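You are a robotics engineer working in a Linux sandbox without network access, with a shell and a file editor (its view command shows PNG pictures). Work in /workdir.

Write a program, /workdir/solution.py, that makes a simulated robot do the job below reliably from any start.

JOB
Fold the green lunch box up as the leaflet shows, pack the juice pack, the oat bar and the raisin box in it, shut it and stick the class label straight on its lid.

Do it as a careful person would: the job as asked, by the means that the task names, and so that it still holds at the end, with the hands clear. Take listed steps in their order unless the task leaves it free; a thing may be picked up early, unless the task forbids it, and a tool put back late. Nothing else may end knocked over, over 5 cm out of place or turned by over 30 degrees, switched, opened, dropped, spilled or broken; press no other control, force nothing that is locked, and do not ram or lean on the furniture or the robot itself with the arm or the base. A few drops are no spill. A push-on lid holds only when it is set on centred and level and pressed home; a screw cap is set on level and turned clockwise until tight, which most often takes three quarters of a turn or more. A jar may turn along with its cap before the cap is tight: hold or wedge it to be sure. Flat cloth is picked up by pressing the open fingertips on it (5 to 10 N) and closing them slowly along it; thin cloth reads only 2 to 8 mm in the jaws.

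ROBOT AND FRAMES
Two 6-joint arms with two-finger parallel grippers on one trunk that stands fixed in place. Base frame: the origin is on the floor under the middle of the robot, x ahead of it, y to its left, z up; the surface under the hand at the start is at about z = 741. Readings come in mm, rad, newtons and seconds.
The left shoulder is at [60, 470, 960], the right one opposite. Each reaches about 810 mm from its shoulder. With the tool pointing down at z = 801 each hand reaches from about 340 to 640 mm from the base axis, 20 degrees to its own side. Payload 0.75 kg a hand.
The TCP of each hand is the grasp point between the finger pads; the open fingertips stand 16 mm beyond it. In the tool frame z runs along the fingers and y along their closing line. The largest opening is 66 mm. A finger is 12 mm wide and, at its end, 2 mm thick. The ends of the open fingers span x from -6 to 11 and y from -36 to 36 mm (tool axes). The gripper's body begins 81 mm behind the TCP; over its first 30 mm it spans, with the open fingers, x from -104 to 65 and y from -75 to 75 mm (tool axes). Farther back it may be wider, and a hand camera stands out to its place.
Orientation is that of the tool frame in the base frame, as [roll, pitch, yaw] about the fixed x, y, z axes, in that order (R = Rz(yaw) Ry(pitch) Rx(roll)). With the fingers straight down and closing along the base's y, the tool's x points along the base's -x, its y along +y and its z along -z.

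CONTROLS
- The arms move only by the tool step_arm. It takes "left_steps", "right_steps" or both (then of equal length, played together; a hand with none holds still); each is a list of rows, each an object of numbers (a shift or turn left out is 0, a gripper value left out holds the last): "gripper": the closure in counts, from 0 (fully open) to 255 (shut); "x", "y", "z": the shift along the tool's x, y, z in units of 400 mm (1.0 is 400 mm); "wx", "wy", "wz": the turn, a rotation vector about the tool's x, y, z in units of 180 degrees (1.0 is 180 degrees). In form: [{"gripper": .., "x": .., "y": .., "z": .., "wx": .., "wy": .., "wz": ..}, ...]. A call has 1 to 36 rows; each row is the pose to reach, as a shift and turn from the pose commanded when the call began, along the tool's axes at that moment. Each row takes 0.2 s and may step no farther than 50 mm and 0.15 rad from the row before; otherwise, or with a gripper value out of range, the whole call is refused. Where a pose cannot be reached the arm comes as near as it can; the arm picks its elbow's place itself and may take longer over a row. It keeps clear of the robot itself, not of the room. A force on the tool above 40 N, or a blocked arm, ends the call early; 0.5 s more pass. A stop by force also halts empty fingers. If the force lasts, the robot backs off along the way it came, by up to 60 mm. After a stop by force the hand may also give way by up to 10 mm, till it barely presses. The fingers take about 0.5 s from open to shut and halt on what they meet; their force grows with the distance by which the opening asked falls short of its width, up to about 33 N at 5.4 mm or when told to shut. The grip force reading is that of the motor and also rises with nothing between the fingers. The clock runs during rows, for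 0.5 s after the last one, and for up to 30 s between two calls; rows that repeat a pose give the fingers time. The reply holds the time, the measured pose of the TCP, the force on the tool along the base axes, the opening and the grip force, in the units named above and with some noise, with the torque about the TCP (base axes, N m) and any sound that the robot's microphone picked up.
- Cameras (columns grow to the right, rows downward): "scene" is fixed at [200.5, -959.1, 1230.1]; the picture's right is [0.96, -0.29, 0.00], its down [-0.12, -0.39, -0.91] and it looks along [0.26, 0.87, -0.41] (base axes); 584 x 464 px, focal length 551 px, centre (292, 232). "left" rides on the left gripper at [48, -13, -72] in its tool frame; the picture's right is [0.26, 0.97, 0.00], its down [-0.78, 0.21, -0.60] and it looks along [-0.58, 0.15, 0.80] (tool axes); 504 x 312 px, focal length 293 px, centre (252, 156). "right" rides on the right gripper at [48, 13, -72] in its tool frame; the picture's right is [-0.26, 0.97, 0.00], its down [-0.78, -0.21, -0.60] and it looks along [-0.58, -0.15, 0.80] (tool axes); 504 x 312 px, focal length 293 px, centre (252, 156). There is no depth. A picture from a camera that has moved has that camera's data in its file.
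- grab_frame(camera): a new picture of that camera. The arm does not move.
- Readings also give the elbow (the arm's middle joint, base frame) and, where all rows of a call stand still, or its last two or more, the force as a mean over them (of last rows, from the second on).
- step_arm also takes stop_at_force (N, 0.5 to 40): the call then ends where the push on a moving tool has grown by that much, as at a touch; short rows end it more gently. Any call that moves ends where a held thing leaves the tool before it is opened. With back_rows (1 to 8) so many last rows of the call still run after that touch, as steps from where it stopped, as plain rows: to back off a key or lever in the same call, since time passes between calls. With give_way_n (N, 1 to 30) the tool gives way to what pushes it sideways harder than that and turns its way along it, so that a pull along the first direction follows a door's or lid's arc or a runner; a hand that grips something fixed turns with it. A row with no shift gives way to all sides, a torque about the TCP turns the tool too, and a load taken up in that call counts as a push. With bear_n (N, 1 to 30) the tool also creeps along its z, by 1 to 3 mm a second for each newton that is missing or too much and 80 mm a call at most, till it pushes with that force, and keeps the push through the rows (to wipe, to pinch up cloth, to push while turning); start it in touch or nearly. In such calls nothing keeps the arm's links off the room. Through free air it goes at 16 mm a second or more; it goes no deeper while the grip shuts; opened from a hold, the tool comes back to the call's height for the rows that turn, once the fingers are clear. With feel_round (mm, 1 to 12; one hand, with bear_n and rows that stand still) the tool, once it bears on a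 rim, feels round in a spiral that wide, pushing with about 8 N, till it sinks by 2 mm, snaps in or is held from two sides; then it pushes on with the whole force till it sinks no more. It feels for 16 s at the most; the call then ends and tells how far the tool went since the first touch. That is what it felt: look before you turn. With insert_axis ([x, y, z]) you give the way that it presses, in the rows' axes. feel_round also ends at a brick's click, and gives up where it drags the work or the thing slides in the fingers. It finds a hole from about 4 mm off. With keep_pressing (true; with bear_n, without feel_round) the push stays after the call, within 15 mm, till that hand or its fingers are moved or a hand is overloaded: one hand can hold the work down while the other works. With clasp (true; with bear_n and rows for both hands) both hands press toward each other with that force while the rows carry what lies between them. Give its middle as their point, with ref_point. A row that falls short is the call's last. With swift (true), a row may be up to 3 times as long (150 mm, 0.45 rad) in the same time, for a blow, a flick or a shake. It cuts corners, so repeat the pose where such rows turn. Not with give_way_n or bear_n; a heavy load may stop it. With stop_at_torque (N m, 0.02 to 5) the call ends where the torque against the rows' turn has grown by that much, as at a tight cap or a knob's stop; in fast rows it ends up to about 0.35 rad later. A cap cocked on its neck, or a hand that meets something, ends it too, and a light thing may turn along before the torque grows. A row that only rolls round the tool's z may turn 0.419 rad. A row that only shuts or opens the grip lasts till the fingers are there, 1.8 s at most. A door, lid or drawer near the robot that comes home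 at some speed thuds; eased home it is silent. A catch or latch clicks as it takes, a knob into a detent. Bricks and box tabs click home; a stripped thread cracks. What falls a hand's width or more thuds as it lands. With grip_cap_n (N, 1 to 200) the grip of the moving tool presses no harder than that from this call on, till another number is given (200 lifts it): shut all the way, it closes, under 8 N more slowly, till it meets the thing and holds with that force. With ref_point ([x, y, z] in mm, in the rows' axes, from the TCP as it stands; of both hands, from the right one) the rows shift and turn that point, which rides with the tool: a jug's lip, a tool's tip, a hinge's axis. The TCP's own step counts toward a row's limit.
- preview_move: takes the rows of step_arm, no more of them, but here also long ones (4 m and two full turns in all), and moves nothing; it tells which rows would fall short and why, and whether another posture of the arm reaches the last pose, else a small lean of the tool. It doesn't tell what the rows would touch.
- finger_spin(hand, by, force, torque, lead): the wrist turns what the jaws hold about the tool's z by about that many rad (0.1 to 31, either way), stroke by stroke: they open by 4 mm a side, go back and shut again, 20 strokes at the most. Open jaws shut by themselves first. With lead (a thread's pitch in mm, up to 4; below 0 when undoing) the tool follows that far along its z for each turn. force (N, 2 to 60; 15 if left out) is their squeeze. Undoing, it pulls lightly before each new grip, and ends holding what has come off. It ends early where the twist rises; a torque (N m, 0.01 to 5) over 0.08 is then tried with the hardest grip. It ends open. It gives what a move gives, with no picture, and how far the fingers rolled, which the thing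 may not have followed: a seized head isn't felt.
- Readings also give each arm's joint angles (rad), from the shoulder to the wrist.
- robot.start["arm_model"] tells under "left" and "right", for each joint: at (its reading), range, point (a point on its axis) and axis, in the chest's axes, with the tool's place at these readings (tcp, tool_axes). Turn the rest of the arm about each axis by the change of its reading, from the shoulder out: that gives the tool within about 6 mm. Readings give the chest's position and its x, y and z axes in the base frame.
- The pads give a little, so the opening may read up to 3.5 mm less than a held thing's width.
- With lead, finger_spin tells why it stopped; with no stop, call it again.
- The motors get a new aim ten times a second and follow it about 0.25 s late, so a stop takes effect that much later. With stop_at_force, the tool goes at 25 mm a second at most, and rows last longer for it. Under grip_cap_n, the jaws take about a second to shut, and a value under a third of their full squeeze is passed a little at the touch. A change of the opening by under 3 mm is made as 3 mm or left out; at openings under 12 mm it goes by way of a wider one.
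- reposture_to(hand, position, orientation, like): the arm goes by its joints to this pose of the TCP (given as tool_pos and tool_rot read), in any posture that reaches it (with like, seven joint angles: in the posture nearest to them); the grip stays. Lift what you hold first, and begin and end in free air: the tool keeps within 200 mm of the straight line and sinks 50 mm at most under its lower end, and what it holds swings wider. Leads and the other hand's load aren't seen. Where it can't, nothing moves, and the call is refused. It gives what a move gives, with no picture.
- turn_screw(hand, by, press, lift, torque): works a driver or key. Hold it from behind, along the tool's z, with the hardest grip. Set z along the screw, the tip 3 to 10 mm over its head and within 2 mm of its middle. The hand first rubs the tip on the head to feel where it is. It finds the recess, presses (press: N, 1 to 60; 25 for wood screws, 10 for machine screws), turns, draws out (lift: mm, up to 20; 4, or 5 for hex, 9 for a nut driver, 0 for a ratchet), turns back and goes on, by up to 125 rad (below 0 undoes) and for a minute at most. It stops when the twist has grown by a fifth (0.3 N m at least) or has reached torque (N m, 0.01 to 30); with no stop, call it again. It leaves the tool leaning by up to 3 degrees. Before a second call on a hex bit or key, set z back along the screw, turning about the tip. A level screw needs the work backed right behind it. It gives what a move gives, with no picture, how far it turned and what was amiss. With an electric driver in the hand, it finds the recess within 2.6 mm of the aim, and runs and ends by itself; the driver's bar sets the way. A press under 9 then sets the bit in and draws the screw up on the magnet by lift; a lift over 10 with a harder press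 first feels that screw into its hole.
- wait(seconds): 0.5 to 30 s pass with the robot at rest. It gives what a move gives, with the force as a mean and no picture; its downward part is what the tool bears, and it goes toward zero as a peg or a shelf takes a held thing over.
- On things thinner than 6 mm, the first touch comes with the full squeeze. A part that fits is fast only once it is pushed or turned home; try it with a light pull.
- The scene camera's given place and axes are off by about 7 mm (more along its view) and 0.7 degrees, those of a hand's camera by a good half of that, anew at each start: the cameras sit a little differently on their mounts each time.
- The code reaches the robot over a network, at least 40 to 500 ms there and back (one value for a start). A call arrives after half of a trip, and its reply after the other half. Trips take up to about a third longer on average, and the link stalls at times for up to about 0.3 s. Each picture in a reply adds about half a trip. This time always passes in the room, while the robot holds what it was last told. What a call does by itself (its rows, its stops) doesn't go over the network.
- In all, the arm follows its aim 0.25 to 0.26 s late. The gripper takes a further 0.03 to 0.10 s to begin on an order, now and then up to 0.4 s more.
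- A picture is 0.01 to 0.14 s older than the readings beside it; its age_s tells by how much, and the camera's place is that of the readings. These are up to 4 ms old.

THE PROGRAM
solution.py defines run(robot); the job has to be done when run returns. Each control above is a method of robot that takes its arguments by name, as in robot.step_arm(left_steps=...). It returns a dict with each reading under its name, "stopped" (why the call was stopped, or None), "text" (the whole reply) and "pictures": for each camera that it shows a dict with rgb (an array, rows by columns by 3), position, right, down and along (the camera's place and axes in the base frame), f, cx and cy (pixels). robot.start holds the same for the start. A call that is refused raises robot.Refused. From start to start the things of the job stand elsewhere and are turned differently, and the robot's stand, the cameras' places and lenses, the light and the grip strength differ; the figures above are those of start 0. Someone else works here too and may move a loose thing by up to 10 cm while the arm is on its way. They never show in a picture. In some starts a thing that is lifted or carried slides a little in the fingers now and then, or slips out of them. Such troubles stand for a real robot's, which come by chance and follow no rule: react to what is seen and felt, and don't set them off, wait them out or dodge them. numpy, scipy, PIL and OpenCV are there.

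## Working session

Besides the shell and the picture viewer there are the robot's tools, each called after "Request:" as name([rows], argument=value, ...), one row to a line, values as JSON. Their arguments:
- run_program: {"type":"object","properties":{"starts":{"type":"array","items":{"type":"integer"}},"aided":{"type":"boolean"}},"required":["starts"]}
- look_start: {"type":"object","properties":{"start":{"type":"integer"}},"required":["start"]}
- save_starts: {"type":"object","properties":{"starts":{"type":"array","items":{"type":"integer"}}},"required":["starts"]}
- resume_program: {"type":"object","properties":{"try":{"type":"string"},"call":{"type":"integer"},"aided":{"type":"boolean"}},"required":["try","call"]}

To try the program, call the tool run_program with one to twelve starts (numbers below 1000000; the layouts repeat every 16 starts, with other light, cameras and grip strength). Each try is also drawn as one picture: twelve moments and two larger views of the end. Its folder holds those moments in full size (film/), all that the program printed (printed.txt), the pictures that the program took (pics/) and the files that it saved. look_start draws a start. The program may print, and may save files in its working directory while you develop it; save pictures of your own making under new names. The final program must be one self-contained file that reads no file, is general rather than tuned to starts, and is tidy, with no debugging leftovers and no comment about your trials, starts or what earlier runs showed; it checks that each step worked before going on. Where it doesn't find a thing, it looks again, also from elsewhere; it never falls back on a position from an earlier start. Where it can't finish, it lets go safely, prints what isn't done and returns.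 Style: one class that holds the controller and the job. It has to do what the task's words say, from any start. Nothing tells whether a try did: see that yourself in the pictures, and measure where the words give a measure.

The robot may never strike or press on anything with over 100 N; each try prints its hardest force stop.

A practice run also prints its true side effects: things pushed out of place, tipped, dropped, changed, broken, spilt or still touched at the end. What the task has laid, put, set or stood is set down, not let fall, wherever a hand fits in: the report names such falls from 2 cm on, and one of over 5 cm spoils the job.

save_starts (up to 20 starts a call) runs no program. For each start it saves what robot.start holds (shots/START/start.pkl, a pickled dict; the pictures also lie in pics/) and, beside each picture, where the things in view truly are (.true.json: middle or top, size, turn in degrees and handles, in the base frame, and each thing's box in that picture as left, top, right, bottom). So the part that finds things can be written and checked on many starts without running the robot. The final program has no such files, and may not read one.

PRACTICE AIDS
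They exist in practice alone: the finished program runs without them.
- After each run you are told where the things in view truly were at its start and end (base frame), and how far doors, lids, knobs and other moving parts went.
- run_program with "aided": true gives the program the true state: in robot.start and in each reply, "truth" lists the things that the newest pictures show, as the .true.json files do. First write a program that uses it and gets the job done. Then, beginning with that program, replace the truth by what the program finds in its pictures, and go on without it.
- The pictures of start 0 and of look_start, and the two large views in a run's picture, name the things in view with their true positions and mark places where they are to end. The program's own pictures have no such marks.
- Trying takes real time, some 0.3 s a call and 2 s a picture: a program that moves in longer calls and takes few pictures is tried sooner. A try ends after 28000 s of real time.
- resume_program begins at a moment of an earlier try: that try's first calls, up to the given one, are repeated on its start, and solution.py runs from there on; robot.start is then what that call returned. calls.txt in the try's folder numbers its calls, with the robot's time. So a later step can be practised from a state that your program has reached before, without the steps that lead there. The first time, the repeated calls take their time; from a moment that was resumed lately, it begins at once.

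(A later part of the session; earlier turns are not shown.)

```bash
cd /workdir/dev; cat src/10_arm.py; grep -n "JOINT_HIGH\|joint_room" src/*
```

```text
    # ---- The arms: kinematics and readings ----

    @staticmethod
    def links(hand, q):
        """Poses of the waist, upper arm, forearm, rolled forearm, wrist and tool."""
        q = np.degrees(q)
        offset = np.degrees(ELBOW_OFFSET)
        waist = shift(SHOULDER[hand]) @ turn(Z, q[0])
        upper = waist @ turn(Y, q[1] + offset)
        fore = upper @ shift(UPPER_ARM * Z) @ turn(Y, q[2] - offset)
        rolled = fore @ shift(FOREARM * Z) @ turn(Z, q[3])
        wrist = rolled @ turn(Y, q[4])
        return waist, upper, fore, rolled, wrist, wrist @ shift(HAND * Z) @ turn(Z, q[5])

    def forward(self, hand, q):
        return self.links(hand, q)[-1]

    @staticmethod
    def inverse(hand, poses, bend):
        """Joint angles for each pose, with the wrist bent down (bend = 1) or up (-1)."""
        poses = np.asarray(poses)
        x, y, z = np.moveaxis(poses[..., :3, 3] - HAND * poses[..., :3, 2] - SHOULDER[hand], -1, 0)
        waist = np.arctan2(y, x)
        elbow = np.arccos(np.clip((x * x + y * y + z * z - UPPER_ARM ** 2 - FOREARM ** 2) / (2 * UPPER_ARM * FOREARM), -1, 1))
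        shoulder = np.arctan2(np.hypot(x, y), z) - np.arctan2(FOREARM * np.sin(elbow), UPPER_ARM + FOREARM * np.cos(elbow))
        x, y, z = np.moveaxis(poses[..., :3, :3], (-2, -1), (0, 1))
        x, y = x * np.cos(waist) + y * np.sin(waist), y * np.cos(waist) - x * np.sin(waist)
        pitch = shoulder + elbow
        x, z = x * np.cos(pitch) - z * np.sin(pitch), z * np.cos(pitch) + x * np.sin(pitch)
        return np.stack([waist, shoulder - ELBOW_OFFSET, elbow + ELBOW_OFFSET, np.arctan2(bend * y[2], bend * x[2]),
                         bend * np.arccos(np.clip(z[2], -1, 1)), np.arctan2(bend * z[1], -bend * z[0])], -1)

    @staticmethod
    def joint_room(qs):
        """How far (rad) a run of postures keeps from the joints' ends, from a straight wrist and from a jump."""
        room = np.minimum(np.minimum(qs - JOINT_LOW, JOINT_HIGH - qs), np.abs(qs[..., 4:5]) - 0.2).min((-2, -1))
        return np.minimum(room, 0.8 - np.abs(np.diff(qs, axis=-2)).max((-2, -1), initial=0))

    @staticmethod
    def lag(q, direction):
        """How far the soft joints stay behind their aim, by friction and by the arm's weight."""
        _, upper, fore, rolled, _, tool = LunchBoxJob.links('left', np.r_[0, q[1:]])
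        hand = np.cross(tool[:3, :3] @ vec(-10, 0, 85), -0.00736 * Z)
        elbow = hand[1] + 0.01128 * (rolled[0, 3] - fore[0, 3])
        shoulder = elbow + 0.0207 * (fore[0, 3] - upper[0, 3])
        sag = vec(0, 2.89 * shoulder, 2.03 * elbow, 15 * hand @ fore[:3, 2], 10 * hand @ rolled[:3, 1], 40 * hand @ tool[:3, 2])
        return (direction * vec(2.5, 3.6 + 1.5 * abs(shoulder), 5.5, 2.5, 4, 2.5) - sag) / 1000

    def give(self, q):
        """How far the joints yield to one newton on the fingertips from below."""
        links = self.links(self.hand, q)
        tip = apply(links[-1], TIP)
        return SOFTNESS * [np.cross(tip - link[:3, 3], -Z) @ link[:3, axis] for link, axis in zip(links, JOINT_AXES)]

    def offsets(self, hand):
        """The true joint angles less their readings."""
        return np.radians(self.state[BLOCK[hand]:BLOCK[hand] + 6])

    def read_pose(self, hand):
        pose = shift(self.reply[hand + '_tool_pos'])
        pose[:3, :3] = Rotation.from_euler('xyz', self.reply[hand + '_tool_rot']).as_matrix()
        return pose

    def read_joints(self, hand):
        return np.delete(np.array(self.reply[hand + '_joint angles'], float), 2) * JOINT_SIGN[hand]

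    def posture(self, hand):
        return self.read_joints(hand) + self.offsets(hand)

    def tool(self):
        """Where the working hand truly is."""
        return self.forward(self.hand, self.posture(self.hand))

    def width(self):
        return self.reply[self.hand + '_gripper_width']

    def softness(self):
        """How far (mm) the fingertips yield to one newton from below."""
        q = self.posture(self.hand)
        return apply(self.tool() - self.forward(self.hand, q + self.give(q)), TIP)[2]

    def held_up(self, waypoint):
        """How far the fingertips stand above a waypoint."""
        return apply(self.tool() - waypoint[0], TIP)[2]

    @staticmethod
    def at_tip(pose, opening, finger=0):
        """The waypoint that puts the tip of a finger (-1 or 1), or the point between the tips, at a pose."""
        return pose @ shift(-TIP - finger * opening / 2 * Y), opening

    @staticmethod
    def nearest_hand(place):
        return min(HANDS, key=lambda hand: norm(place - SHOULDER[hand]))

src/00_head.py:150:JOINT_HIGH = vec(2.2, 1.2, 3.0, 2.98, 2.15, 2.98)
src/10_arm.py:34:    def joint_room(qs):
src/10_arm.py:36:        room = np.minimum(np.minimum(qs - JOINT_LOW, JOINT_HIGH - qs), np.abs(qs[..., 4:5]) - 0.2).min((-2, -1))
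src/15_move.py:88:        if self.joint_room(np.vstack([q, qs])) < -0.1:
src/40_plan.py:31:            stops = [start] + [np.clip(via, JOINT_LOW, JOINT_HIGH) for via in vias if attempt] + [goal]
src/40_plan.py:74:            if self.joint_room(qs[i:i + 1]) > 0 and qs[i, 2] > 0.65 and self.clearance(hand, qs[i], OPEN, points) > 22:
src/42_stroke.py:50:                room = self.joint_room(qs)
src/50_room.py:32:                room = self.joint_room(first[:, None]) * supported * clear
src/50_room.py:34:                    room[room > 0] = in_batches(lambda moved: self.joint_room(self.inverse(hand, moved @ some, bend)),
```

```bash
cd /workdir/dev; sed -n 140,165p src/00_head.py; cat > /tmp/t1.py <<'E'
exec(open('/workdir/dev/core.py').read())
R=Replay('148_start82'); j=R.at('s536')
print('offsets',j.offsets('left'), j.things['raisin box'].pose)
st=pickle.load(open('/workdir/shots/2/start.pkl','rb'))
print([ (a['range']) for a in st['arm_model']['left']['joints']] if 'joints' in st['arm_model']['left'] else st['arm_model']['left'])
z=j.state[TABLE]+18
for pitch in (35,42,48,54,60,66):
    out=[]
    for r in (700,720,735,750,765,780):
        tip=frame(vec(60+r,470,z),vec(sin(pitch),0,-cos(pitch)),Y)
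        pose,_=j.at_tip(tip,14)
        best=None
        for b in (1,-1):
            q=j.inverse('left',pose[None],b)[0]
            if abs(q[3])<1: best=q
        q=best
        out.append('r%d q1 %.2f q2 %.2f q4 %.2f cl %.0f'%(r,q[1],q[2],q[4],j.clearance('left',q,14,np.zeros((1,3)))))
    print(pitch,' | '.join(out))
why(j,j.raking('raisin box','left'))
for p in (-32,-45,-49): print(p); why(j,j.taking('raisin box','left',p,(0,12,-12,24,-24)))
E
python3 /tmp/t1.py
```

```text
    picks = sorted(itertools.product(*(range(len(v)) for v in options.values())), key=sum)
    return [{name: values[i] for (name, values), i in zip(options.items(), pick)} for pick in picks]


# The arms.
HANDS = ('left', 'right')
SHOULDER = {'left': vec(60.1, 470, 960.1), 'right': vec(60.1, -470, 960.1)}
JOINT_SIGN = {'left': vec(-1, 1, 1, -1, 1, -1), 'right': np.ones(6)}
UPPER_ARM, ELBOW_OFFSET, FOREARM, HAND = 305.8, 0.1962, 300.0, 199.8
JOINT_LOW = vec(-2.2, -1.7, 0.42, -2.98, -1.77, -2.98)
JOINT_HIGH = vec(2.2, 1.2, 3.0, 2.98, 2.15, 2.98)
SOFTNESS = vec(0, 2.89, 2.03, 15, 10, 40) / 1e6
JOINT_AXES = (2, 1, 1, 2, 1, 2)
PARKED = vec(0, -0.9, 2.45, 0, 1.0, 0)
OPEN = 66.0
TIP = vec(2.5, 0, 16)
GENTLE_GRIP, JUICE_GRIP, FULL_GRIP = 5.5, 7.9, 200
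MOUNT = {hand: turn(Z, skew) @ frame(vec(50, 0, -73), vec(-0.597, 0, 0.802), -X) for hand, skew in zip(HANDS, (-15, 15))}

# The blank, lying flat: panel -> (parent, direction away from the crease, crease's distance, outline for x >= 0).
CARD = 3.0
LID_TOP = 60.0
SETTING_TIME = 8
MIDDLE_PANELS = {
    'floor': (None, Y, 0, [(97, -54), (97, 54)]),
    'front': ('floor', -Y, 54, [(0, -101), (5.5, -102.5), (9.5, -106.5), (11, -112.7), (96.5, -112.7), (96.5, -54)]),
offsets [ 0.    0.   -0.01 -0.01 -0.02  0.  ] [[ -0.12  -0.99   0.   815.86]
 [  0.99  -0.12   0.   398.7 ]
 [  0.     0.     1.   756.84]
 [  0.     0.     0.     1.  ]]
{'at': [0.03264, -0.34662, 0.0, 2.01184, -0.00052, 1.49034, 0.03107], 'range': [[-3.05433, 3.05433], [-1.81514, 1.22173], [0.0, 0.0], [0.03491, 3.10669], [-3.05433, 3.05433], [-1.8326, 2.19911], [-3.05433, 3.05433]], 'point': [[60.0, 470.0, -48.1], [60.0, 470.0, 0.0], [60.0, 470.0, 0.0], [14.1, 471.5, 302.4], [213.1, 465.0, 283.5], [312.6, 461.7, 274.1], [311.2, 461.8, 169.3]], 'axis': [[0.0, 0.0, -1.0], [0.0327, 0.9995, 0.0], [0.0, 0.0, 0.0], [0.0327, 0.9995, 0.0], [-0.995, 0.0325, 0.0944], [0.0327, 0.9995, 0.0005], [0.0141, -0.001, 0.9999]], 'slides': [False, False, False, False, False, False, False], 'tcp': [309.9, 461.9, 74.4], 'tool_axes': [[-0.9999, 0.0009, 0.0133], [0.0009, 1.0, 0.001], [-0.0133, 0.001, -0.9999]]}
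35 r700 q1 1.10 q2 0.80 q4 0.63 cl 15 | r720 q1 1.25 q2 0.51 q4 0.77 cl 15 | r735 q1 1.40 q2 0.20 q4 0.93 cl 15 | r750 q1 1.40 q2 0.20 q4 0.93 cl 16 | r765 q1 1.40 q2 0.20 q4 0.93 cl 16 | r780 q1 1.40 q2 0.20 q4 0.94 cl 16
42 r700 q1 1.04 q2 0.99 q4 0.38 cl 15 | r720 q1 1.13 q2 0.80 q4 0.48 cl 15 | r735 q1 1.23 q2 0.60 q4 0.58 cl 15 | r750 q1 1.43 q2 0.20 q4 0.78 cl 15 | r765 q1 1.43 q2 0.20 q4 0.79 cl 16 | r780 q1 1.43 q2 0.20 q4 0.79 cl 16
48 r700 q1 1.01 q2 1.11 q4 0.18 cl 14 | r720 q1 1.09 q2 0.95 q4 0.27 cl 14 | r735 q1 1.16 q2 0.80 q4 0.34 cl 14 | r750 q1 1.25 q2 0.61 q4 0.45 cl 14 | r765 q1 1.45 q2 0.20 q4 0.65 cl 15 | r780 q1 1.45 q2 0.20 q4 0.66 cl 16
54 r700 q1 1.00 q2 1.20 q4 -0.00 cl 14 | r720 q1 1.07 q2 1.06 q4 0.07 cl 14 | r735 q1 1.13 q2 0.93 q4 0.14 cl 14 | r750 q1 1.20 q2 0.78 q4 0.22 cl 14 | r765 q1 1.30 q2 0.57 q4 0.33 cl 14 | r780 q1 1.48 q2 0.20 q4 0.52 cl 15
60 r700 q1 1.01 q2 1.27 q4 -0.18 cl 4 | r720 q1 1.07 q2 1.13 q4 -0.10 cl 4 | r735 q1 1.12 q2 1.02 q4 -0.04 cl 4 | r750 q1 1.18 q2 0.88 q4 0.03 cl 4 | r765 q1 1.26 q2 0.72 q4 0.12 cl 4 | r780 q1 1.38 q2 0.47 q4 0.25 cl 4
66 r700 q1 1.03 q2 1.31 q4 -0.35 cl -7 | r720 q1 1.08 q2 1.18 q4 -0.27 cl -7 | r735 q1 1.13 q2 1.07 q4 -0.21 cl -7 | r750 q1 1.19 q2 0.95 q4 -0.15 cl -7 | r765 q1 1.26 q2 0.80 q4 -0.07 cl -7 | r780 q1 1.35 q2 0.61 q4 0.03 cl -7
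0 35 1 left 1 room -0.22 j2 {} clear -24 cmd 30
0 42 1 left 1 room -0.23 j1 {} clear -24 cmd 30
0.0 35 1 left 1 room -0.22 j2 {} clear -24 cmd 30
0.0 35 1 left -1 room -0.22 j2 {} clear -24 cmd 30
0 48 1 left 1 room -0.22 j2 {} clear -24 cmd 30
0.0 35 -1 left 1 room -0.22 j2 {} clear -24 cmd 30
0.0 35 -1 left -1 room -0.22 j2 {} clear -24 cmd 30
0.0 42 1 left 1 room -0.22 j2 {} clear -24 cmd 30
0.0 42 1 left -1 room -0.22 j2 {} clear -24 cmd 30
0.0 42 -1 left 1 room -0.22 j2 {} clear -24 cmd 30
0.0 42 -1 left -1 room -0.22 j2 {} clear -24 cmd 30
0.0 48 1 left 1 room -0.04 j2 {} clear 0 cmd 30
0.0 48 1 left -1 room -0.16 j3 {} clear 0 cmd 30
0.0 48 -1 left 1 room -0.16 j5 {} clear 5 cmd 30
0.0 48 -1 left -1 room -0.16 j3 {} clear 5 cmd 30
-32
0 0 left 1 room -0.22 j2 {} clear -22 cmd 30
0 0 left -1 room -0.22 j2 {} clear -22 cmd 30
0 180 left 1 room -0.22 j2 {} clear -25 cmd 30
12 0 left 1 room -0.22 j2 {} clear -20 cmd 30
12 0 left -1 room -0.22 j2 {} clear -20 cmd 30
12 180 left 1 room -0.22 j2 {} clear -26 cmd 30
-12 0 left 1 room -0.22 j2 {} clear -24 cmd 30
-12 0 left -1 room -0.22 j2 {} clear -24 cmd 30
-12 180 left 1 room -0.22 j2 {} clear -24 cmd 30
24 0 left 1 room -0.22 j2 {} clear -19 cmd 30
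24 0 left -1 room -0.22 j2 {} clear -19 cmd 30
24 180 left 1 room -0.22 j2 {} clear -26 cmd 30
-24 0 left 1 room -0.22 j2 {} clear -25 cmd 30
-24 0 left -1 room -0.22 j2 {} clear -25 cmd 30
-24 180 left 1 room -0.22 j2 {} clear -23 cmd 30
-45
0 0 left 1 room -0.26 j1 {} clear -22 cmd 30
0 0 left -1 room -0.26 j1 {} clear -22 cmd 30
0 180 left 1 room -0.23 j1 {} clear -25 cmd 30
12 0 left 1 room -0.26 j1 {} clear -19 cmd 30
12 0 left -1 room -0.26 j1 {} clear -19 cmd 30
12 180 left 1 room -0.23 j1 {} clear -26 cmd 30
-12 0 left 1 room -0.26 j1 {} clear -24 cmd 30
-12 0 left -1 room -0.26 j1 {} clear -24 cmd 30
-12 180 left 1 room -0.23 j1 {} clear -24 cmd 30
24 0 left 1 room -0.26 j1 {} clear -20 cmd 30
24 0 left -1 room -0.26 j1 {} clear -20 cmd 30
24 180 left 1 room -0.23 j1 {} clear -27 cmd 30
-24 0 left 1 room -0.26 j1 {} clear -26 cmd 30
-24 0 left -1 room -0.26 j1 {} clear -26 cmd 30
-24 180 left 1 room -0.23 j1 {} clear -23 cmd 30
-49
0 0 left 1 room -0.04 j1 {} clear -11 cmd 30
0 0 left -1 room -0.04 j1 {} clear -11 cmd 30
0 180 left 1 room -0.24 j1 {} clear -26 cmd 30
12 0 left 1 room -0.19 j1 {} clear -21 cmd 30
12 0 left -1 room -0.19 j1 {} clear -21 cmd 30
12 180 left 1 room -0.24 j1 {} clear -27 cmd 30
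-12 0 left 1 room -0.15 j1 {} clear 5 cmd 30
-12 0 left -1 room -0.15 j3 {} clear 5 cmd 30
-12 180 left 1 room -0.26 j4 {} clear -24 cmd 30
24 0 left 1 room -0.28 j1 {} clear -20 cmd 30
24 0 left -1 room -0.28 j1 {} clear -20 cmd 30
24 180 left 1 room -0.24 j1 {} clear -27 cmd 30
-24 0 left 1 room -0.04 j1 {} clear -6 cmd 30
-24 0 left -1 room -0.04 j1 {} clear -6 cmd 30
-24 180 left 1 room -0.24 j1 {} clear -23 cmd 30
```

```bash
cd /workdir/dev; cat > _e.py <<'E'
from ed import *
rep('''across it, with the hand leaning toward its -y end.

        At the longest reach, with the hand leaning far the other way, they hold it by its near end.
        """''','''across it, with the hand leaning toward its -y end."""''')
rep("6 * sin(pitch) + 23 * (pitch < -45), max","6 * sin(pitch), max")
rep("(-19, -5, 19, -32, -45, -49))","(-19, -5, 19, -32, -45))")
rep("lean = pitch - height / 5 - drawn / 10","lean = pitch - (height + drawn) / 6")
rep('''        return Stroke(f'draw the {name} into reach', plan, act, choices(off_centre=(0, 0.4), pitch=(35, 42, 48), flip=(1, -1)),
                      touching=[name], hands=[hand], subject=name)''','''        variants = choices(off_centre=(0, 0.25, 0.5), pitch=(35, 42, 48, 53), flip=(1, -1))
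        return Stroke(f'draw the {name} into reach', plan, act, variants, touching=[name], hands=[hand], subject=name)''')
E
python3 _e.py; cat > /tmp/t1.py <<'E'
exec(open('/workdir/dev/core.py').read())
R=Replay('148_start82'); j=R.at('s536')
why(j,j.raking('raisin box','left'),lim=-0.1)
for dx in (10,0,-10,-20,-30,-40,-60):
    j=R.at('s536'); j.things['raisin box'].pose[0,3]+=dx
    c=j.choose(j.raking('raisin box','left')); print(dx,c and c[3])
E
python3 /tmp/t1.py; cat std.py; ls ../runs | tail -8; tail -20 ../runs/151*/out.txt | cut -c1-200
```

```text
0 53 1 left 1 room -0.07 j1 {} clear -8 cmd 30
0.0 53 1 left 1 room -0.02 j1 {} clear 5 cmd 30
0.0 48 1 left 1 room -0.01 j1 {} clear 7 cmd 30
0.0 53 1 left 1 room 0.02 j1 {} clear 13 cmd 30
10 None
0 {'off_centre': 0.5, 'pitch': 53, 'flip': 1}
-10 {'off_centre': 0.25, 'pitch': 48, 'flip': 1}
-20 {'off_centre': 0, 'pitch': 48, 'flip': 1}
-30 {'off_centre': 0, 'pitch': 48, 'flip': 1}
-40 {'off_centre': 0, 'pitch': 42, 'flip': 1}
-60 {'off_centre': 0, 'pitch': 42, 'flip': 1}
def test(j): j.watch=('lock','shut'); j.run()
148_start83
148_start84
148_start85
148_start86
148_start87
149_start82
150_start82
151_start82
the hand cannot get there to x
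RES raisin box 48 165 5 [0. 0. 0.]
the hand cannot get there to x
RES raisin box 48 0 10 [0. 0. 0.]
DO 57 t100 x l @319 429 -15 r262/-6
   held 3 3
RES raisin box 35 0 5 [-9.  1.  0.]
DO 67 t123 x l @319 429 -15 r262/-6
   held 3 3
RES raisin box 35 165 5 [-12.   2.   0.]
DO 78 t138 x l @319 429 -15 r262/-6
   held 2 3
RES raisin box 25 0 5 [-11.   1.   0.]
DO 88 t155 x l @319 429 -15 r262/-6
   held 4 3
RES juice pack 35 0 5 [-9.  4.  0.]
DO 98 t178 x l @319 429 -15 r262/-6
   held 4 3
RES juice pack 35 165 5 [-9.  4.  0.]
== MARK end 106 t 182.7 cpu 29
```

```bash
cd /workdir/dev; cat build.py | head -40; cat > /tmp/t.py <<'E'
def test(j):
    j.watch=('draw',)
    for k in range(5):
        try:
            j.pack('raisin box')
        except Setback as s:
            print('Setback',s)
            with contextlib.suppress(Setback): j.recover(s)
        print('AT',j.things['raisin box'].pose[:3,3] if 'raisin box' in j.things else None)
        if 'raisin box' in j.packed: break
E
python3 build.py 148_start82 s536 < /tmp/t.py
```

```text
# usage: build.py [try mark] < test.py
import sys,glob,pickle,base64,zlib
src=''.join(open(f).read() for f in sorted(glob.glob('/workdir/dev/src/*.py')))
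ck=''
if len(sys.argv)>2:
    d=min(glob.glob(f'/workdir/runs/{sys.argv[1]}*'),key=len); b=pickle.load(open(d+'/log.pkl','rb'))['ck'][sys.argv[2]]
    ck=base64.b85encode(zlib.compress(b)).decode(); print('resume',d.split('/')[-1],pickle.loads(b)['n'])
t=sys.stdin.read(); open('/workdir/dev/last_test.py','w').write(t)
s=src+'\nCKPT=%r\n'%ck+open('/workdir/dev/harness.py').read()+t
compile(s,'s','exec'); open('/workdir/solution.py','w').write(s)
resume 148_start82 536
```

Request:
resume_program(try="148_start82", call=536, aided=true)

```text
start 82: the program ran to its end; ended at 1102 s after 120 calls; force stops 0; side effects: none; picture: runs/152_start82/film.png
truly, at the start (base frame, mm): green lunch box middle [312.0, 430.0, 750.0], turned -15.0 degrees; juice pack middle [594.0, 207.0, 763.0], turned 6.0 degrees; green lunch box inside top [313.0, 434.0, 751.0], turned -15.0 degrees; oat bar middle [613.0, 527.0, 757.0], turned -6.0 degrees; raisin box middle [724.0, 405.0, 757.0], turned 98.0 degrees; class label middle [170.0, 785.0, 824.0], turned -53.0 degrees; green lunch box right outer wall middle [436.0, 398.0, 750.0], turned to -0.0 degrees (shut 90.0, open 0.0); green lunch box right back ear middle [448.0, 479.0, 750.0], turned to 0.0 degrees (shut 90.0, open 0.0); green lunch box right wall top middle [467.0, 390.0, 750.0], turned to 0.0 degrees (shut 90.0, open 0.0); green lunch box back wall middle [333.0, 511.0, 750.0], turned to -0.0 degrees (shut 90.0, open 0.0); green lunch box right inner wall middle [498.0, 382.0, 750.0], turned to 0.0 degrees (shut 90.0, open 0.0); green lunch box right front ear middle [406.0, 321.0, 750.0], turned to -0.0 degrees (shut 90.0, open 0.0); green lunch box right lid wing middle [459.0,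 563.0, 750.0], turned to 0.0 degrees (shut 90.0, open 0.0); green lunch box front wall middle [291.0, 350.0, 750.0], turned to 0.0 degrees (shut 90.0, open 0.0); green lunch box lid middle [354.0, 589.0, 750.0], turned to -0.0 degrees (shut 90.0, open 0.0); green lunch box left back ear middle [218.0, 539.0, 750.0], turned to 0.0 degrees (shut 90.0, open 0.0)
truly, at the end (base frame, mm): green lunch box middle [417.0, 482.0, 750.0], turned 97.0 degrees; juice pack middle [404.0, 533.0, 766.0], turned -84.0 degrees; green lunch box inside top [413.0, 481.0, 751.0], turned 97.0 degrees; oat bar middle [613.0, 527.0, 757.0], turned -6.0 degrees; raisin box middle [809.0, 401.0, 757.0], turned 97.0 degrees; class label middle [170.0, 785.0, 824.0], turned -53.0 degrees; green lunch box tuck flap middle [360.0, 475.0, 938.0], turned to 0.0 degrees (shut 90.0, open 0.0); green lunch box right lid wing middle [349.0, 583.0, 861.0], turned to 0.1 degrees (shut 90.0, open 0.0); green lunch box right wall top middle [405.0, 576.0, 808.0], turned to 83.2 degrees (shut 90.0, open 0.0); green lunch box lid middle [361.0, 475.0, 860.0], turned to -0.3 degrees (shut 90.0, open 0.0); green lunch box right inner wall middle [406.0, 572.0, 780.0], turned to 96.1 degrees (shut 90.0, open 0.0); green lunch box right outer wall middle [405.0, 580.0, 779.0], turned to 89.5 degrees (shut 90.0, open 0.0); green lunch box front wall middle [471.0, 488.0, 779.0], turned to 89.3 degrees (shut 90.0, open 0.0); green lunch box back wall middle [363.0, 475.0, 779.0], turned to 89.2 degrees (shut 90.0, open 0.0); green lunch box left lid wing middle [371.0, 368.0, 861.0], turned to -9.4 degrees (shut 90.0, open 0.0); green lunch box left wall top middle [428.0, 387.0, 808.0], turned to 84.3 degrees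 (shut 90.0, open 0.0)
truly, parts that move: green lunch box right outer wall turns from 90 (shut) to 0 (open) degrees: -0 at the start, -0 to 89.5 on the way, 89.5 at the end; green lunch box right back ear turns from 90 (shut) to 0 (open) degrees: 0 at the start, 0 to 0 on the way, 0 at the end; green lunch box right wall top turns from 90 (shut) to 0 (open) degrees: 0 at the start, 0 to 83.2 on the way, 83.2 at the end; green lunch box back wall turns from 90 (shut) to 0 (open) degrees: -0 at the start, -0 to 89.2 on the way, 89.2 at the end; green lunch box right inner wall turns from 90 (shut) to 0 (open) degrees: 0 at the start, 0 to 96.1 on the way, 96.1 at the end; green lunch box right front ear turns from 90 (shut) to 0 (open) degrees: -0 at the start, -0 to -0 on the way, -0 at the end; green lunch box right lid wing turns from 90 (shut) to 0 (open) degrees: 0 at the start, 0 to 0.1 on the way, 0.1 at the end; green lunch box front wall turns from 90 (shut) to 0 (open) degrees: 0 at the start, 0 to 89.3 on the way, 89.3 at the end
```

```bash
cd /workdir; cat runs/152_start82/out.txt | cut -c1-200; sed -n 535,560p runs/152_start82/calls.txt | cut -c1-200
```

```text
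DO 542 t955 draw raisin box into reach l 0 53 1 @422 480 97 r362/95
  > 546 t957 w14.0 p0 box 3 5 0 0 fr=89 ba=89 lfe=90 lbe=90 lo=90 lt=84 li=95 lw=-9 rfe=90 rbe=90 ro=90 rt=83 ri=96
Setback the raisin box lay out of reach
obs0 559 sll ok 197/202 mv 0 0  | d[2.7 5.4 0.7] 0.2 t0 lt=84 li=95 lw=-9 rt=83 ri=96
AT [817.3 399.3 756.8]
DO 566 t987 draw raisin box into reach l 0 53 1 @423 480 97 r363/95
Setback the raisin box lay out of reach
obs1 583 sll ok 198/203 mv 0 0  | d[2.7 5.2 0.7] 0.2 t0 lt=84 li=95 lw=-9 rt=83 ri=96
AT [817.3 399.3 756.8]
DO 590 t1019 draw raisin box into reach l 0 53 1 @422 480 97 r363/95
Setback the raisin box lay out of reach
obs2 607 sll ok 195/200 mv 0 -0  | d[2.5 5.1 0.7] 0.2 t0 lt=84 li=95 lw=-9 rt=83 ri=96
AT [817.3 399.3 756.8]
DO 614 t1051 draw raisin box into reach l 0 53 1 @422 480 97 r362/95
Setback the raisin box lay out of reach
obs3 631 sll ok 195/201 mv 0 0  | d[2.6 5.2 0.7] 0.2 t0 lt=84 li=95 lw=-9 rt=83 ri=96
AT [818.4 399.  756.8]
find14 640 raisin box 50 0.74 [-2.7 -8.6 -0.2] 0
DO 638 t1082 draw raisin box into reach l 0 53 1 @422 480 97 r363/95
Setback the raisin box lay out of reach
obs4 655 sll ok 195/200 mv 0 0  | d[2.6 5.3 0.7] 0.2 t0 lt=84 li=95 lw=-9 rt=83 ri=96
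AT [816.8 399.3 756.8]
== MARK end 656 t 1102.2 cpu 20
535 946.0 s step_arm
536 946.0 s grab_frame
537 946.1 s grab_frame
538 948.1 s step_arm
539 948.1 s grab_frame
540 948.4 s grab_frame
541 950.4 s step_arm
542 950.5 s grab_frame
543 955.2 s step_arm
544 955.3 s grab_frame
545 957.3 s step_arm
546 957.3 s grab_frame
547 958.1 s step_arm
548 958.2 s grab_frame
549 960.8 s step_arm
550 960.8 s grab_frame
551 961.8 s step_arm
552 961.9 s grab_frame
553 964.1 s step_arm
554 966.5 s step_arm
555 969.0 s step_arm
556 969.1 s grab_frame
557 969.2 s grab_frame
558 975.1 s step_arm
559 975.2 s grab_frame
560 975.3 s grab_frame
```

View /workdir/runs/152_start82/film.png

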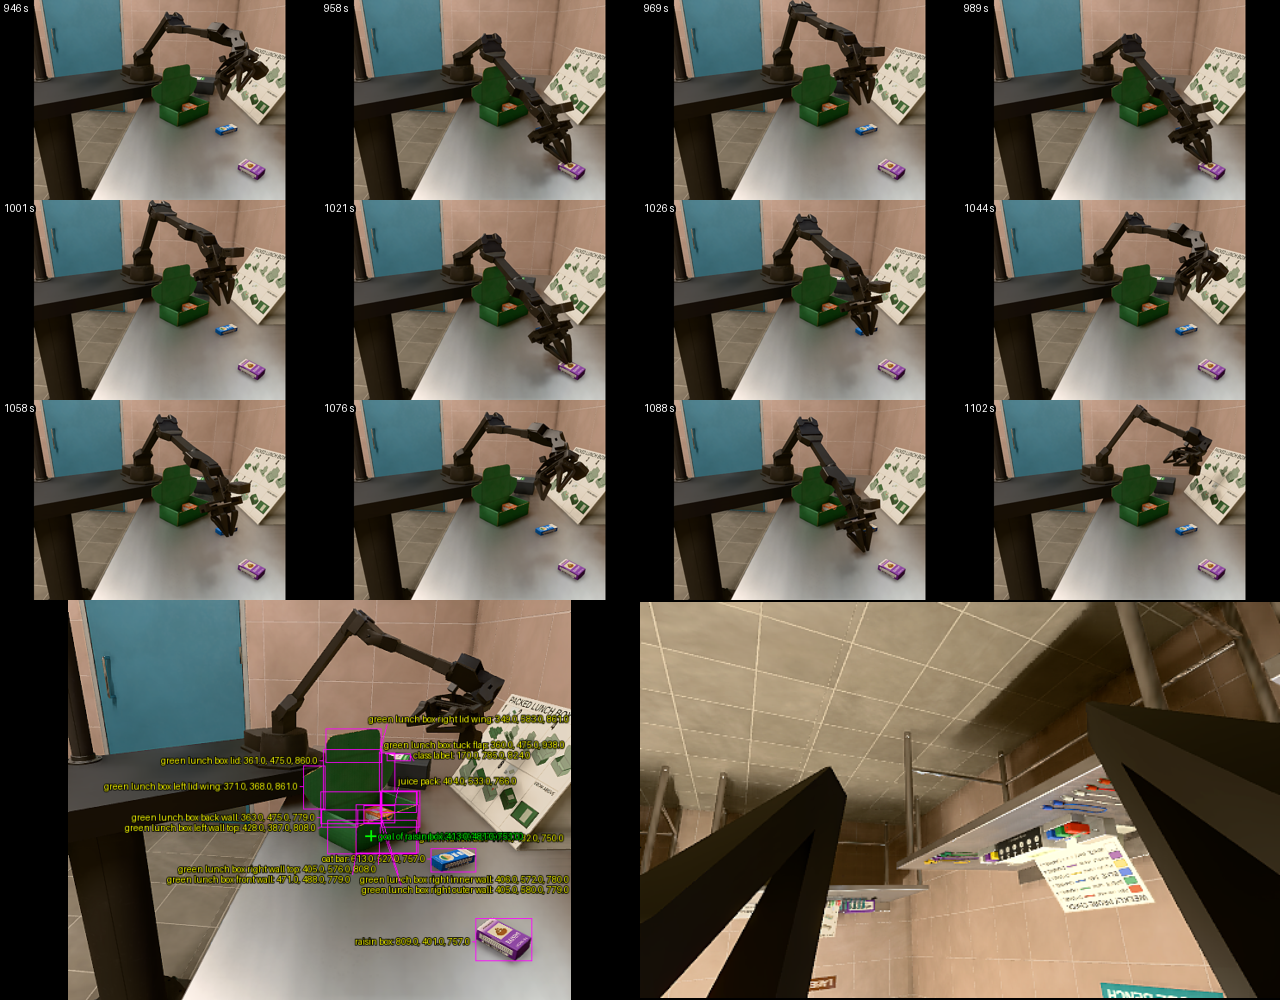

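```bash
cd /workdir/dev; python3 pv.py 152_start82 2 1.2 544 546 548 550; cat pv.py | head -20; cat > /tmp/t1.py <<'E'
exec(open('/workdir/dev/core.py').read())
R=Replay('152_start82'); j=R.at('s542')
for k,e in R.log['pics'].items():
    if 543<k[0]<553:
        j.reply=e['reply']; print(k,apply(j.tool(),TIP),j.reply['left_contact_force'],j.read_joints('left'),j.reply['text'][-200:] if 'short' in j.reply['text'] else '')
E
python3 /tmp/t1.py; sed -n '/^def test/,$p' ../runs/151_start82/solution.py
```

```text
# pv.py run cols scale n... : logged pictures by call number -> /tmp/m.png ; optional crop x0,y0,x1,y1 in CROP
import sys,glob,os,cv2,numpy as np
d=min(glob.glob(f'/workdir/runs/{sys.argv[1]}*'),key=len); cols=int(sys.argv[2]); k=float(sys.argv[3])
F=sorted(glob.glob(d+'/pics/*.png'),key=lambda f:int(f.split('/')[-1].split('_')[0])); K=[int(l.split()[0]) for l in open(d+'/calls.txt') if 'grab_frame' in l]
ims=[]
for n in map(int,sys.argv[4:]):
    n=min(K[-len(F):],key=lambda m:abs(m-n)); im=cv2.imread(F[K.index(n)-len(K)])
    if os.environ.get('CROP') and im.shape[0]>400: x0,y0,x1,y1=map(int,os.environ['CROP'].split(',')); im=im[y0:y1,x0:x1]
    im=cv2.resize(im,None,fx=k,fy=k,interpolation=cv2.INTER_CUBIC if k>1 else cv2.INTER_AREA); cv2.putText(im,str(n),(2,12),0,.45,(0,255,255),1); ims.append(im)
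h=max(i.shape[0] for i in ims);w=max(i.shape[1] for i in ims)
W=np.zeros((h*((len(ims)+cols-1)//cols),w*min(cols,len(ims)),3),np.uint8)
for k,i in enumerate(ims): W[h*(k//cols):][:i.shape[0],w*(k%cols):][:,:i.shape[1]]=i
cv2.imwrite('/tmp/m.png',W)
def test(j):
    j.survey()
    def go(n,pitch,roll,push,d):
        j.seek(n); t=j.robot.truth[n]; c=vec(*t['centre']); h=bearing(c-SHOULDER['left']); way=vec(*polar(1,h),0); spot=j.things[n].pose[:3,3]+(FOOD[n][2]/2+1)*Z
        def plan():
            at=lambda x,z: j.at_tip(shift(spot-x*way+z*Z)@turn(Z,h)@frame(ORIGIN,vec(sin(pitch),0,-cos(pitch)),Y)@turn(Z,roll),14)
            return dict(enter=[at(0,40),at(0,8),at(0,0)],lead=[at(0,0),at(d,0)],leave=[at(d,40)])
        def act(legs):
            j.move(legs['enter'],stride=12); a=j.held_up(legs['lead'][0]); j.insist(legs['lead'],stride=4,push=push); print('   held %.0f %.0f'%(a,j.held_up(legs['lead'][0]))); j.move(legs['leave'])
        try: j.perform(Stroke('x',plan,act,[{}],touching=[n],hands=['left'],subject=None),may_shift=False)
        except Setback as e: print(e)
        j.robot.grab_frame(camera='scene'); j.robot.grab_frame(camera='left'); print('RES',n,pitch,roll,push,vec(*j.robot.truth[n]['centre'])-c)
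    for p,r,f in ((48,0,5),(48,165,5),(48,0,10),(35,0,5),(35,165,5),(25,0,5)): go('raisin box',p,r,f,12)
    for p,r,f in ((35,0,5),(35,165,5)): go('juice pack',p,r,f,12)Traceback (most recent call last):
  File "/tmp/t1.py", line 5, in <module>
    j.reply=e['reply']; print(k,apply(j.tool(),TIP),j.reply['left_contact_force'],j.read_joints('left'),j.reply['text'][-200:] if 'short' in j.reply['text'] else '')
                                                                                                                                             ~~~~~~~^^^^^^^^
KeyError: 'text'
```

View /tmp/m.png

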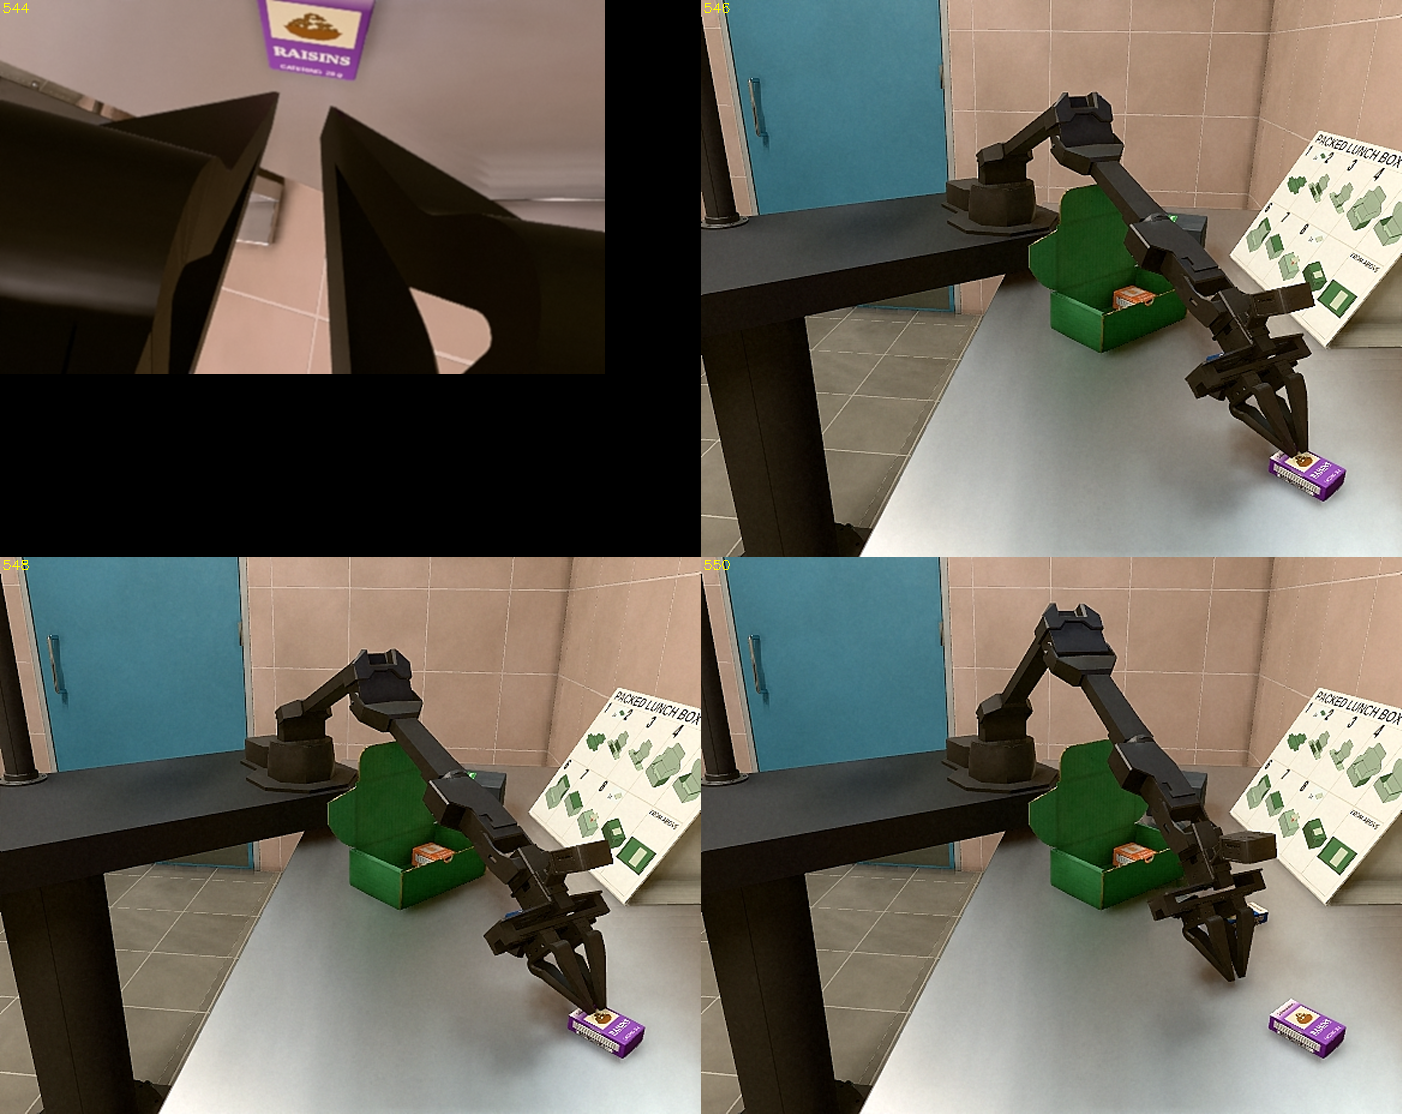

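```bash
cd /workdir/dev; cat > /tmp/t1.py <<'E'
exec(open('/workdir/dev/core.py').read())
R=Replay('152_start82'); j=R.at('s542')
print(j.state[TABLE], j.things['raisin box'].pose[:3,3])
for k,e in R.log['pics'].items():
    if 541<k[0]<553:
        j.reply=e['reply']; print(k,apply(j.tool(),TIP),j.reply['left_contact_force'],j.read_joints('left'),j.softness())
E
python3 /tmp/t1.py; python3 ed.py finger_bodies; grep -n "self.finger\b\|self.finger " src/*
```

```text
747.8426931618442 [815.37 398.64 756.84]
(542, 'left') [722.44 381.5  955.06] [22.3, 0.7, -0.2] [ 0.07  0.86  0.77 -0.77  1.13 -0.96] 1.8564461448739142
(544, 'left') [781.01 399.96 818.46] [-9.9, 1.3, 2.4] [-0.1   1.07  0.75  0.01  0.63 -0.01] 2.0945133631687045
    def finger_bodies(self, tool, opening):
        return [(body, tool @ shift(side * opening / 2 * Y)) for side, body in self.fingers.items()]
```

```bash
cd /workdir/dev; grep -n -A3 "self.fingers =" src/*; cat > /tmp/t.py <<'E'
def test(j):
    n='raisin box'
    for push,stride,op in ((5,4,14),(10,4,14),(14,4,28)):
        st=j.raking(n,'left')
        def act(legs,**v):
            def show(w): print('   ',w,np.round(apply(j.tool(),TIP),1),j.reply['left_contact_force'],np.round(j.read_joints('left'),3),'short' in j.reply['text'])
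            a,b=[(p,op) for p,_ in legs['lead']]
            j.move(legs['enter'],stride=12); show('in')
            j.insist([a],push=push,dwell=2); show('push')
            for s in (.05,.1,.2):
                j.insist([(blend(a[0],b[0],s),op)],push=push,stride=stride); show(s)
            j.move([(shift(40*Z)@blend(a[0],b[0],.4),op)])
        try: j.perform(st._replace(act=act),may_shift=False)
        except Setback as e: print(e)
        j.robot.grab_frame(camera='scene'); print('RES',push,j.robot.truth[n]['centre'])
        if j.robot.truth[n]['centre'][0]<800: break
E
python3 build.py 148_start82 s536 < /tmp/t.py
```

```text
src/20_world.py:5:        self.fingers = {side: solid(finger * vec(1, side, 1)) for side in (-1, 1)}
src/20_world.py-6-        self.gripper = [solid(corners((-22, 28), (-75, 75), (-100, -68))),
src/20_world.py-7-                        solid(corners((-40, 30), (-32, 32), (-200, -95))),
src/20_world.py-8-                        solid(np.array([(x, y, z) for y in (-24, 24) for x, z in
resume 148_start82 536
```

Request:
resume_program(try="148_start82", call=536, aided=true)

```text
start 82: the program ran to its end; ended at 973 s after 27 calls; force stops 0; side effects: none; picture: runs/153_start82/film.png
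truly, at the start (base frame, mm): green lunch box middle [312.0, 430.0, 750.0], turned -15.0 degrees; juice pack middle [594.0, 207.0, 763.0], turned 6.0 degrees; green lunch box inside top [313.0, 434.0, 751.0], turned -15.0 degrees; oat bar middle [613.0, 527.0, 757.0], turned -6.0 degrees; raisin box middle [724.0, 405.0, 757.0], turned 98.0 degrees; class label middle [170.0, 785.0, 824.0], turned -53.0 degrees; green lunch box right outer wall middle [436.0, 398.0, 750.0], turned to -0.0 degrees (shut 90.0, open 0.0); green lunch box right back ear middle [448.0, 479.0, 750.0], turned to 0.0 degrees (shut 90.0, open 0.0); green lunch box right wall top middle [467.0, 390.0, 750.0], turned to 0.0 degrees (shut 90.0, open 0.0); green lunch box back wall middle [333.0, 511.0, 750.0], turned to -0.0 degrees (shut 90.0, open 0.0); green lunch box right inner wall middle [498.0, 382.0, 750.0], turned to 0.0 degrees (shut 90.0, open 0.0); green lunch box right front ear middle [406.0, 321.0, 750.0], turned to -0.0 degrees (shut 90.0, open 0.0); green lunch box right lid wing middle [459.0, 563.0, 750.0], turned to 0.0 degrees (shut 90.0, open 0.0); green lunch box front wall middle [291.0, 350.0, 750.0], turned to 0.0 degrees (shut 90.0, open 0.0); green lunch box lid middle [354.0, 589.0, 750.0], turned to -0.0 degrees (shut 90.0, open 0.0); green lunch box left back ear middle [218.0, 539.0, 750.0], turned to 0.0 degrees (shut 90.0, open 0.0)
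truly, at the end (base frame, mm): green lunch box middle [417.0, 482.0, 750.0], turned 97.0 degrees; juice pack middle [404.0, 533.0, 766.0], turned -84.0 degrees; oat bar middle [613.0, 527.0, 757.0], turned -6.0 degrees; raisin box middle [809.0, 401.0, 757.0], turned 97.0 degrees; green lunch box front wall middle [471.0, 488.0, 779.0], turned to 89.3 degrees (shut 90.0, open 0.0); green lunch box left wall top middle [428.0, 387.0, 808.0], turned to 84.3 degrees (shut 90.0, open 0.0); green lunch box left outer wall middle [428.0, 384.0, 779.0], turned to 89.5 degrees (shut 90.0, open 0.0); green lunch box left lid wing middle [371.0, 368.0, 861.0], turned to -9.4 degrees (shut 90.0, open 0.0); green lunch box right inner wall middle [406.0, 572.0, 780.0], turned to 96.1 degrees (shut 90.0, open 0.0); green lunch box right wall top middle [405.0, 576.0, 808.0], turned to 83.2 degrees (shut 90.0, open 0.0); green lunch box right outer wall middle [405.0, 580.0, 779.0], turned to 89.5 degrees (shut 90.0, open 0.0); green lunch box back wall middle [363.0, 475.0, 779.0], turned to 89.2 degrees (shut 90.0, open 0.0); green lunch box lid middle [361.0, 475.0, 860.0], turned to -0.3 degrees (shut 90.0, open 0.0); green lunch box tuck flap middle [360.0, 475.0, 938.0], turned to 0.0 degrees (shut 90.0, open 0.0); green lunch box right lid wing middle [349.0, 583.0, 861.0], turned to 0.1 degrees (shut 90.0, open 0.0)
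truly, parts that move: green lunch box right outer wall turns from 90 (shut) to 0 (open) degrees: -0 at the start, -0 to 89.5 on the way, 89.5 at the end; green lunch box right back ear turns from 90 (shut) to 0 (open) degrees: 0 at the start, 0 to 0 on the way, 0 at the end; green lunch box right wall top turns from 90 (shut) to 0 (open) degrees: 0 at the start, 0 to 83.2 on the way, 83.2 at the end; green lunch box back wall turns from 90 (shut) to 0 (open) degrees: -0 at the start, -0 to 89.2 on the way, 89.2 at the end; green lunch box right inner wall turns from 90 (shut) to 0 (open) degrees: 0 at the start, 0 to 96.1 on the way, 96.1 at the end; green lunch box right front ear turns from 90 (shut) to 0 (open) degrees: -0 at the start, -0 to -0 on the way, -0 at the end; green lunch box right lid wing turns from 90 (shut) to 0 (open) degrees: 0 at the start, 0 to 0.1 on the way, 0.1 at the end; green lunch box front wall turns from 90 (shut) to 0 (open) degrees: 0 at the start, 0 to 89.3 on the way, 89.3 at the end
```

```bash
cd /workdir; cat runs/153_start82/out.txt | cut -c1-200
```

```text
DO 536 t950 draw raisin box into reach l 0 53 1 @422 480 97 r362/95
    in [804.9 398.3 773.8] [0.7, 0.3, 5.2] [-0.1  1.2  0.8  0.   0.3 -0. ] False
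    push [804.1 398.5 772.1] [8.4, -0.7, 8.8] [-0.1  1.2  0.8  0.   0.2 -0. ] False
    0.05 [800.  398.8 772.1] [15.7, -1.3, -1.7] [-0.1  1.2  0.8  0.   0.3 -0. ] False
    0.1 [796.6 398.4 772.9] [15.4, -2.0, -2.4] [-0.1  1.1  0.9 -0.   0.3  0. ] False
    0.2 [788.5 399.4 772.6] [15.0, -1.7, -2.2] [-0.1  1.1  0.9  0.   0.3  0. ] False
RES 5 [808.0, 401.0, 757.0]
DO 545 t958 draw raisin box into reach l 0 53 1 @422 480 97 r362/95
    in [805.5 399.7 773.6] [3.8, 0.1, 3.8] [-0.1  1.2  0.8  0.   0.3 -0. ] False
    push [804.2 400.4 771.7] [-0.2, -1.4, 14.6] [-0.1  1.2  0.8  0.   0.3 -0. ] False
    0.05 [799.9 398.7 772.9] [12.6, -1.6, 3.0] [-0.1  1.2  0.8  0.   0.3 -0. ] False
    0.1 [795.5 398.8 773.2] [12.5, -2.2, 1.5] [-0.1  1.1  0.9  0.   0.3 -0. ] False
    0.2 [786.9 399.5 772.3] [13.6, -1.5, 3.5] [-0.1  1.1  0.9  0.   0.3  0. ] False
RES 10 [808.0, 401.0, 757.0]
DO 554 t966 draw raisin box into reach l 0 53 1 @422 480 97 r362/95
    in [805.  399.  774.5] [3.3, -1.6, 2.9] [-0.1  1.2  0.8  0.   0.2 -0. ] False
    push [804.2 400.  771.6] [3.1, -0.4, 16.0] [-0.1  1.2  0.8  0.   0.3 -0. ] False
    0.05 [801.  398.6 772.8] [12.3, -1.0, 5.5] [-0.1  1.2  0.8  0.   0.3 -0. ] False
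    0.1 [796.5 398.6 772.2] [12.3, -1.6, 5.3] [-0.1  1.1  0.8  0.   0.3  0. ] False
    0.2 [787.6 399.9 772.4] [12.2, -1.3, 5.9] [-0.1  1.1  0.9  0.   0.3  0. ] False
RES 14 [809.0, 401.0, 757.0]
== MARK end 563 t 973.3 cpu 1
```

```bash
cd /workdir/dev; cat > /tmp/t.py <<'E'
def test(j):
    n='raisin box'
    def go(pitch,roll,op,push,inside,d=10):
        c=j.things[n].pose[:3,3]; h=bearing(c-SHOULDER['left']); way=vec(*polar(1,h),0); spot=c+(FOOD[n][2]/2+4)*Z-(30-inside)*way
        t0=vec(*j.robot.truth[n]['centre'])
        at=lambda x,z: j.at_tip(shift(spot-x*way+z*Z)@turn(Z,h)@frame(ORIGIN,vec(sin(pitch-z/6-x/6),0,-cos(pitch-z/6-x/6)),Y)@turn(Z,roll),op,0 if roll==0 else 1)
        if roll:
            p,_=at(0,0); print('   other finger dz %.0f'%(apply(p,TIP-op/2*Y)[2]-spot[2]))
        try:
            j.move([at(20,40),at(0,8),at(0,0)],stride=12); j.insist([at(0,0),at(d,0)],stride=4,push=push); print('   held %.0f'%j.held_up(at(0,0)),j.reply['left_contact_force']); j.move([at(d,15),at(20,40)])
        except Setback as e: print(e)
        j.robot.grab_frame(camera='scene'); D=vec(*j.robot.truth[n]['centre'])-t0; print('RES',pitch,roll,op,push,inside,D,j.robot.truth[n]['yaw']); j.things[n].pose[:2,3]+=D[:2]
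    j.robot.grab_frame(camera='scene')
    j.perform(j.raking(n,'left')._replace(act=lambda legs,**v:None),may_shift=False)
    go(53,-10,66,5,15)
    go(53,-17,42,5,15)
    go(53,-25,30,5,15)
    go(45,0,14,5,9,6)
    go(40,0,14,5,5,4)
E
python3 build.py 148_start82 s536 < /tmp/t.py; cat > /tmp/t1.py <<'E'
exec(open('/workdir/dev/core.py').read())
p=frame(ORIGIN,vec(sin(53),0,-cos(53)),Y)@turn(Z,-10)
print(p)
E
python3 /tmp/t1.py
```

```text
resume 148_start82 536
[[-0.59 -0.1   0.8   0.  ]
 [-0.17  0.98  0.    0.  ]
 [-0.79 -0.14 -0.6   0.  ]
 [ 0.    0.    0.    1.  ]]
```

```bash
cd /workdir/dev; sed -i 's/go(53,-/go(53,/' /tmp/t.py; grep -n "go(" /tmp/t.py; python3 build.py 148_start82 s536 < /tmp/t.py
```

```text
3:    def go(pitch,roll,op,push,inside,d=10):
15:    go(53,10,66,5,15)
16:    go(53,17,42,5,15)
17:    go(53,25,30,5,15)
18:    go(45,0,14,5,9,6)
19:    go(40,0,14,5,5,4)
resume 148_start82 536
```

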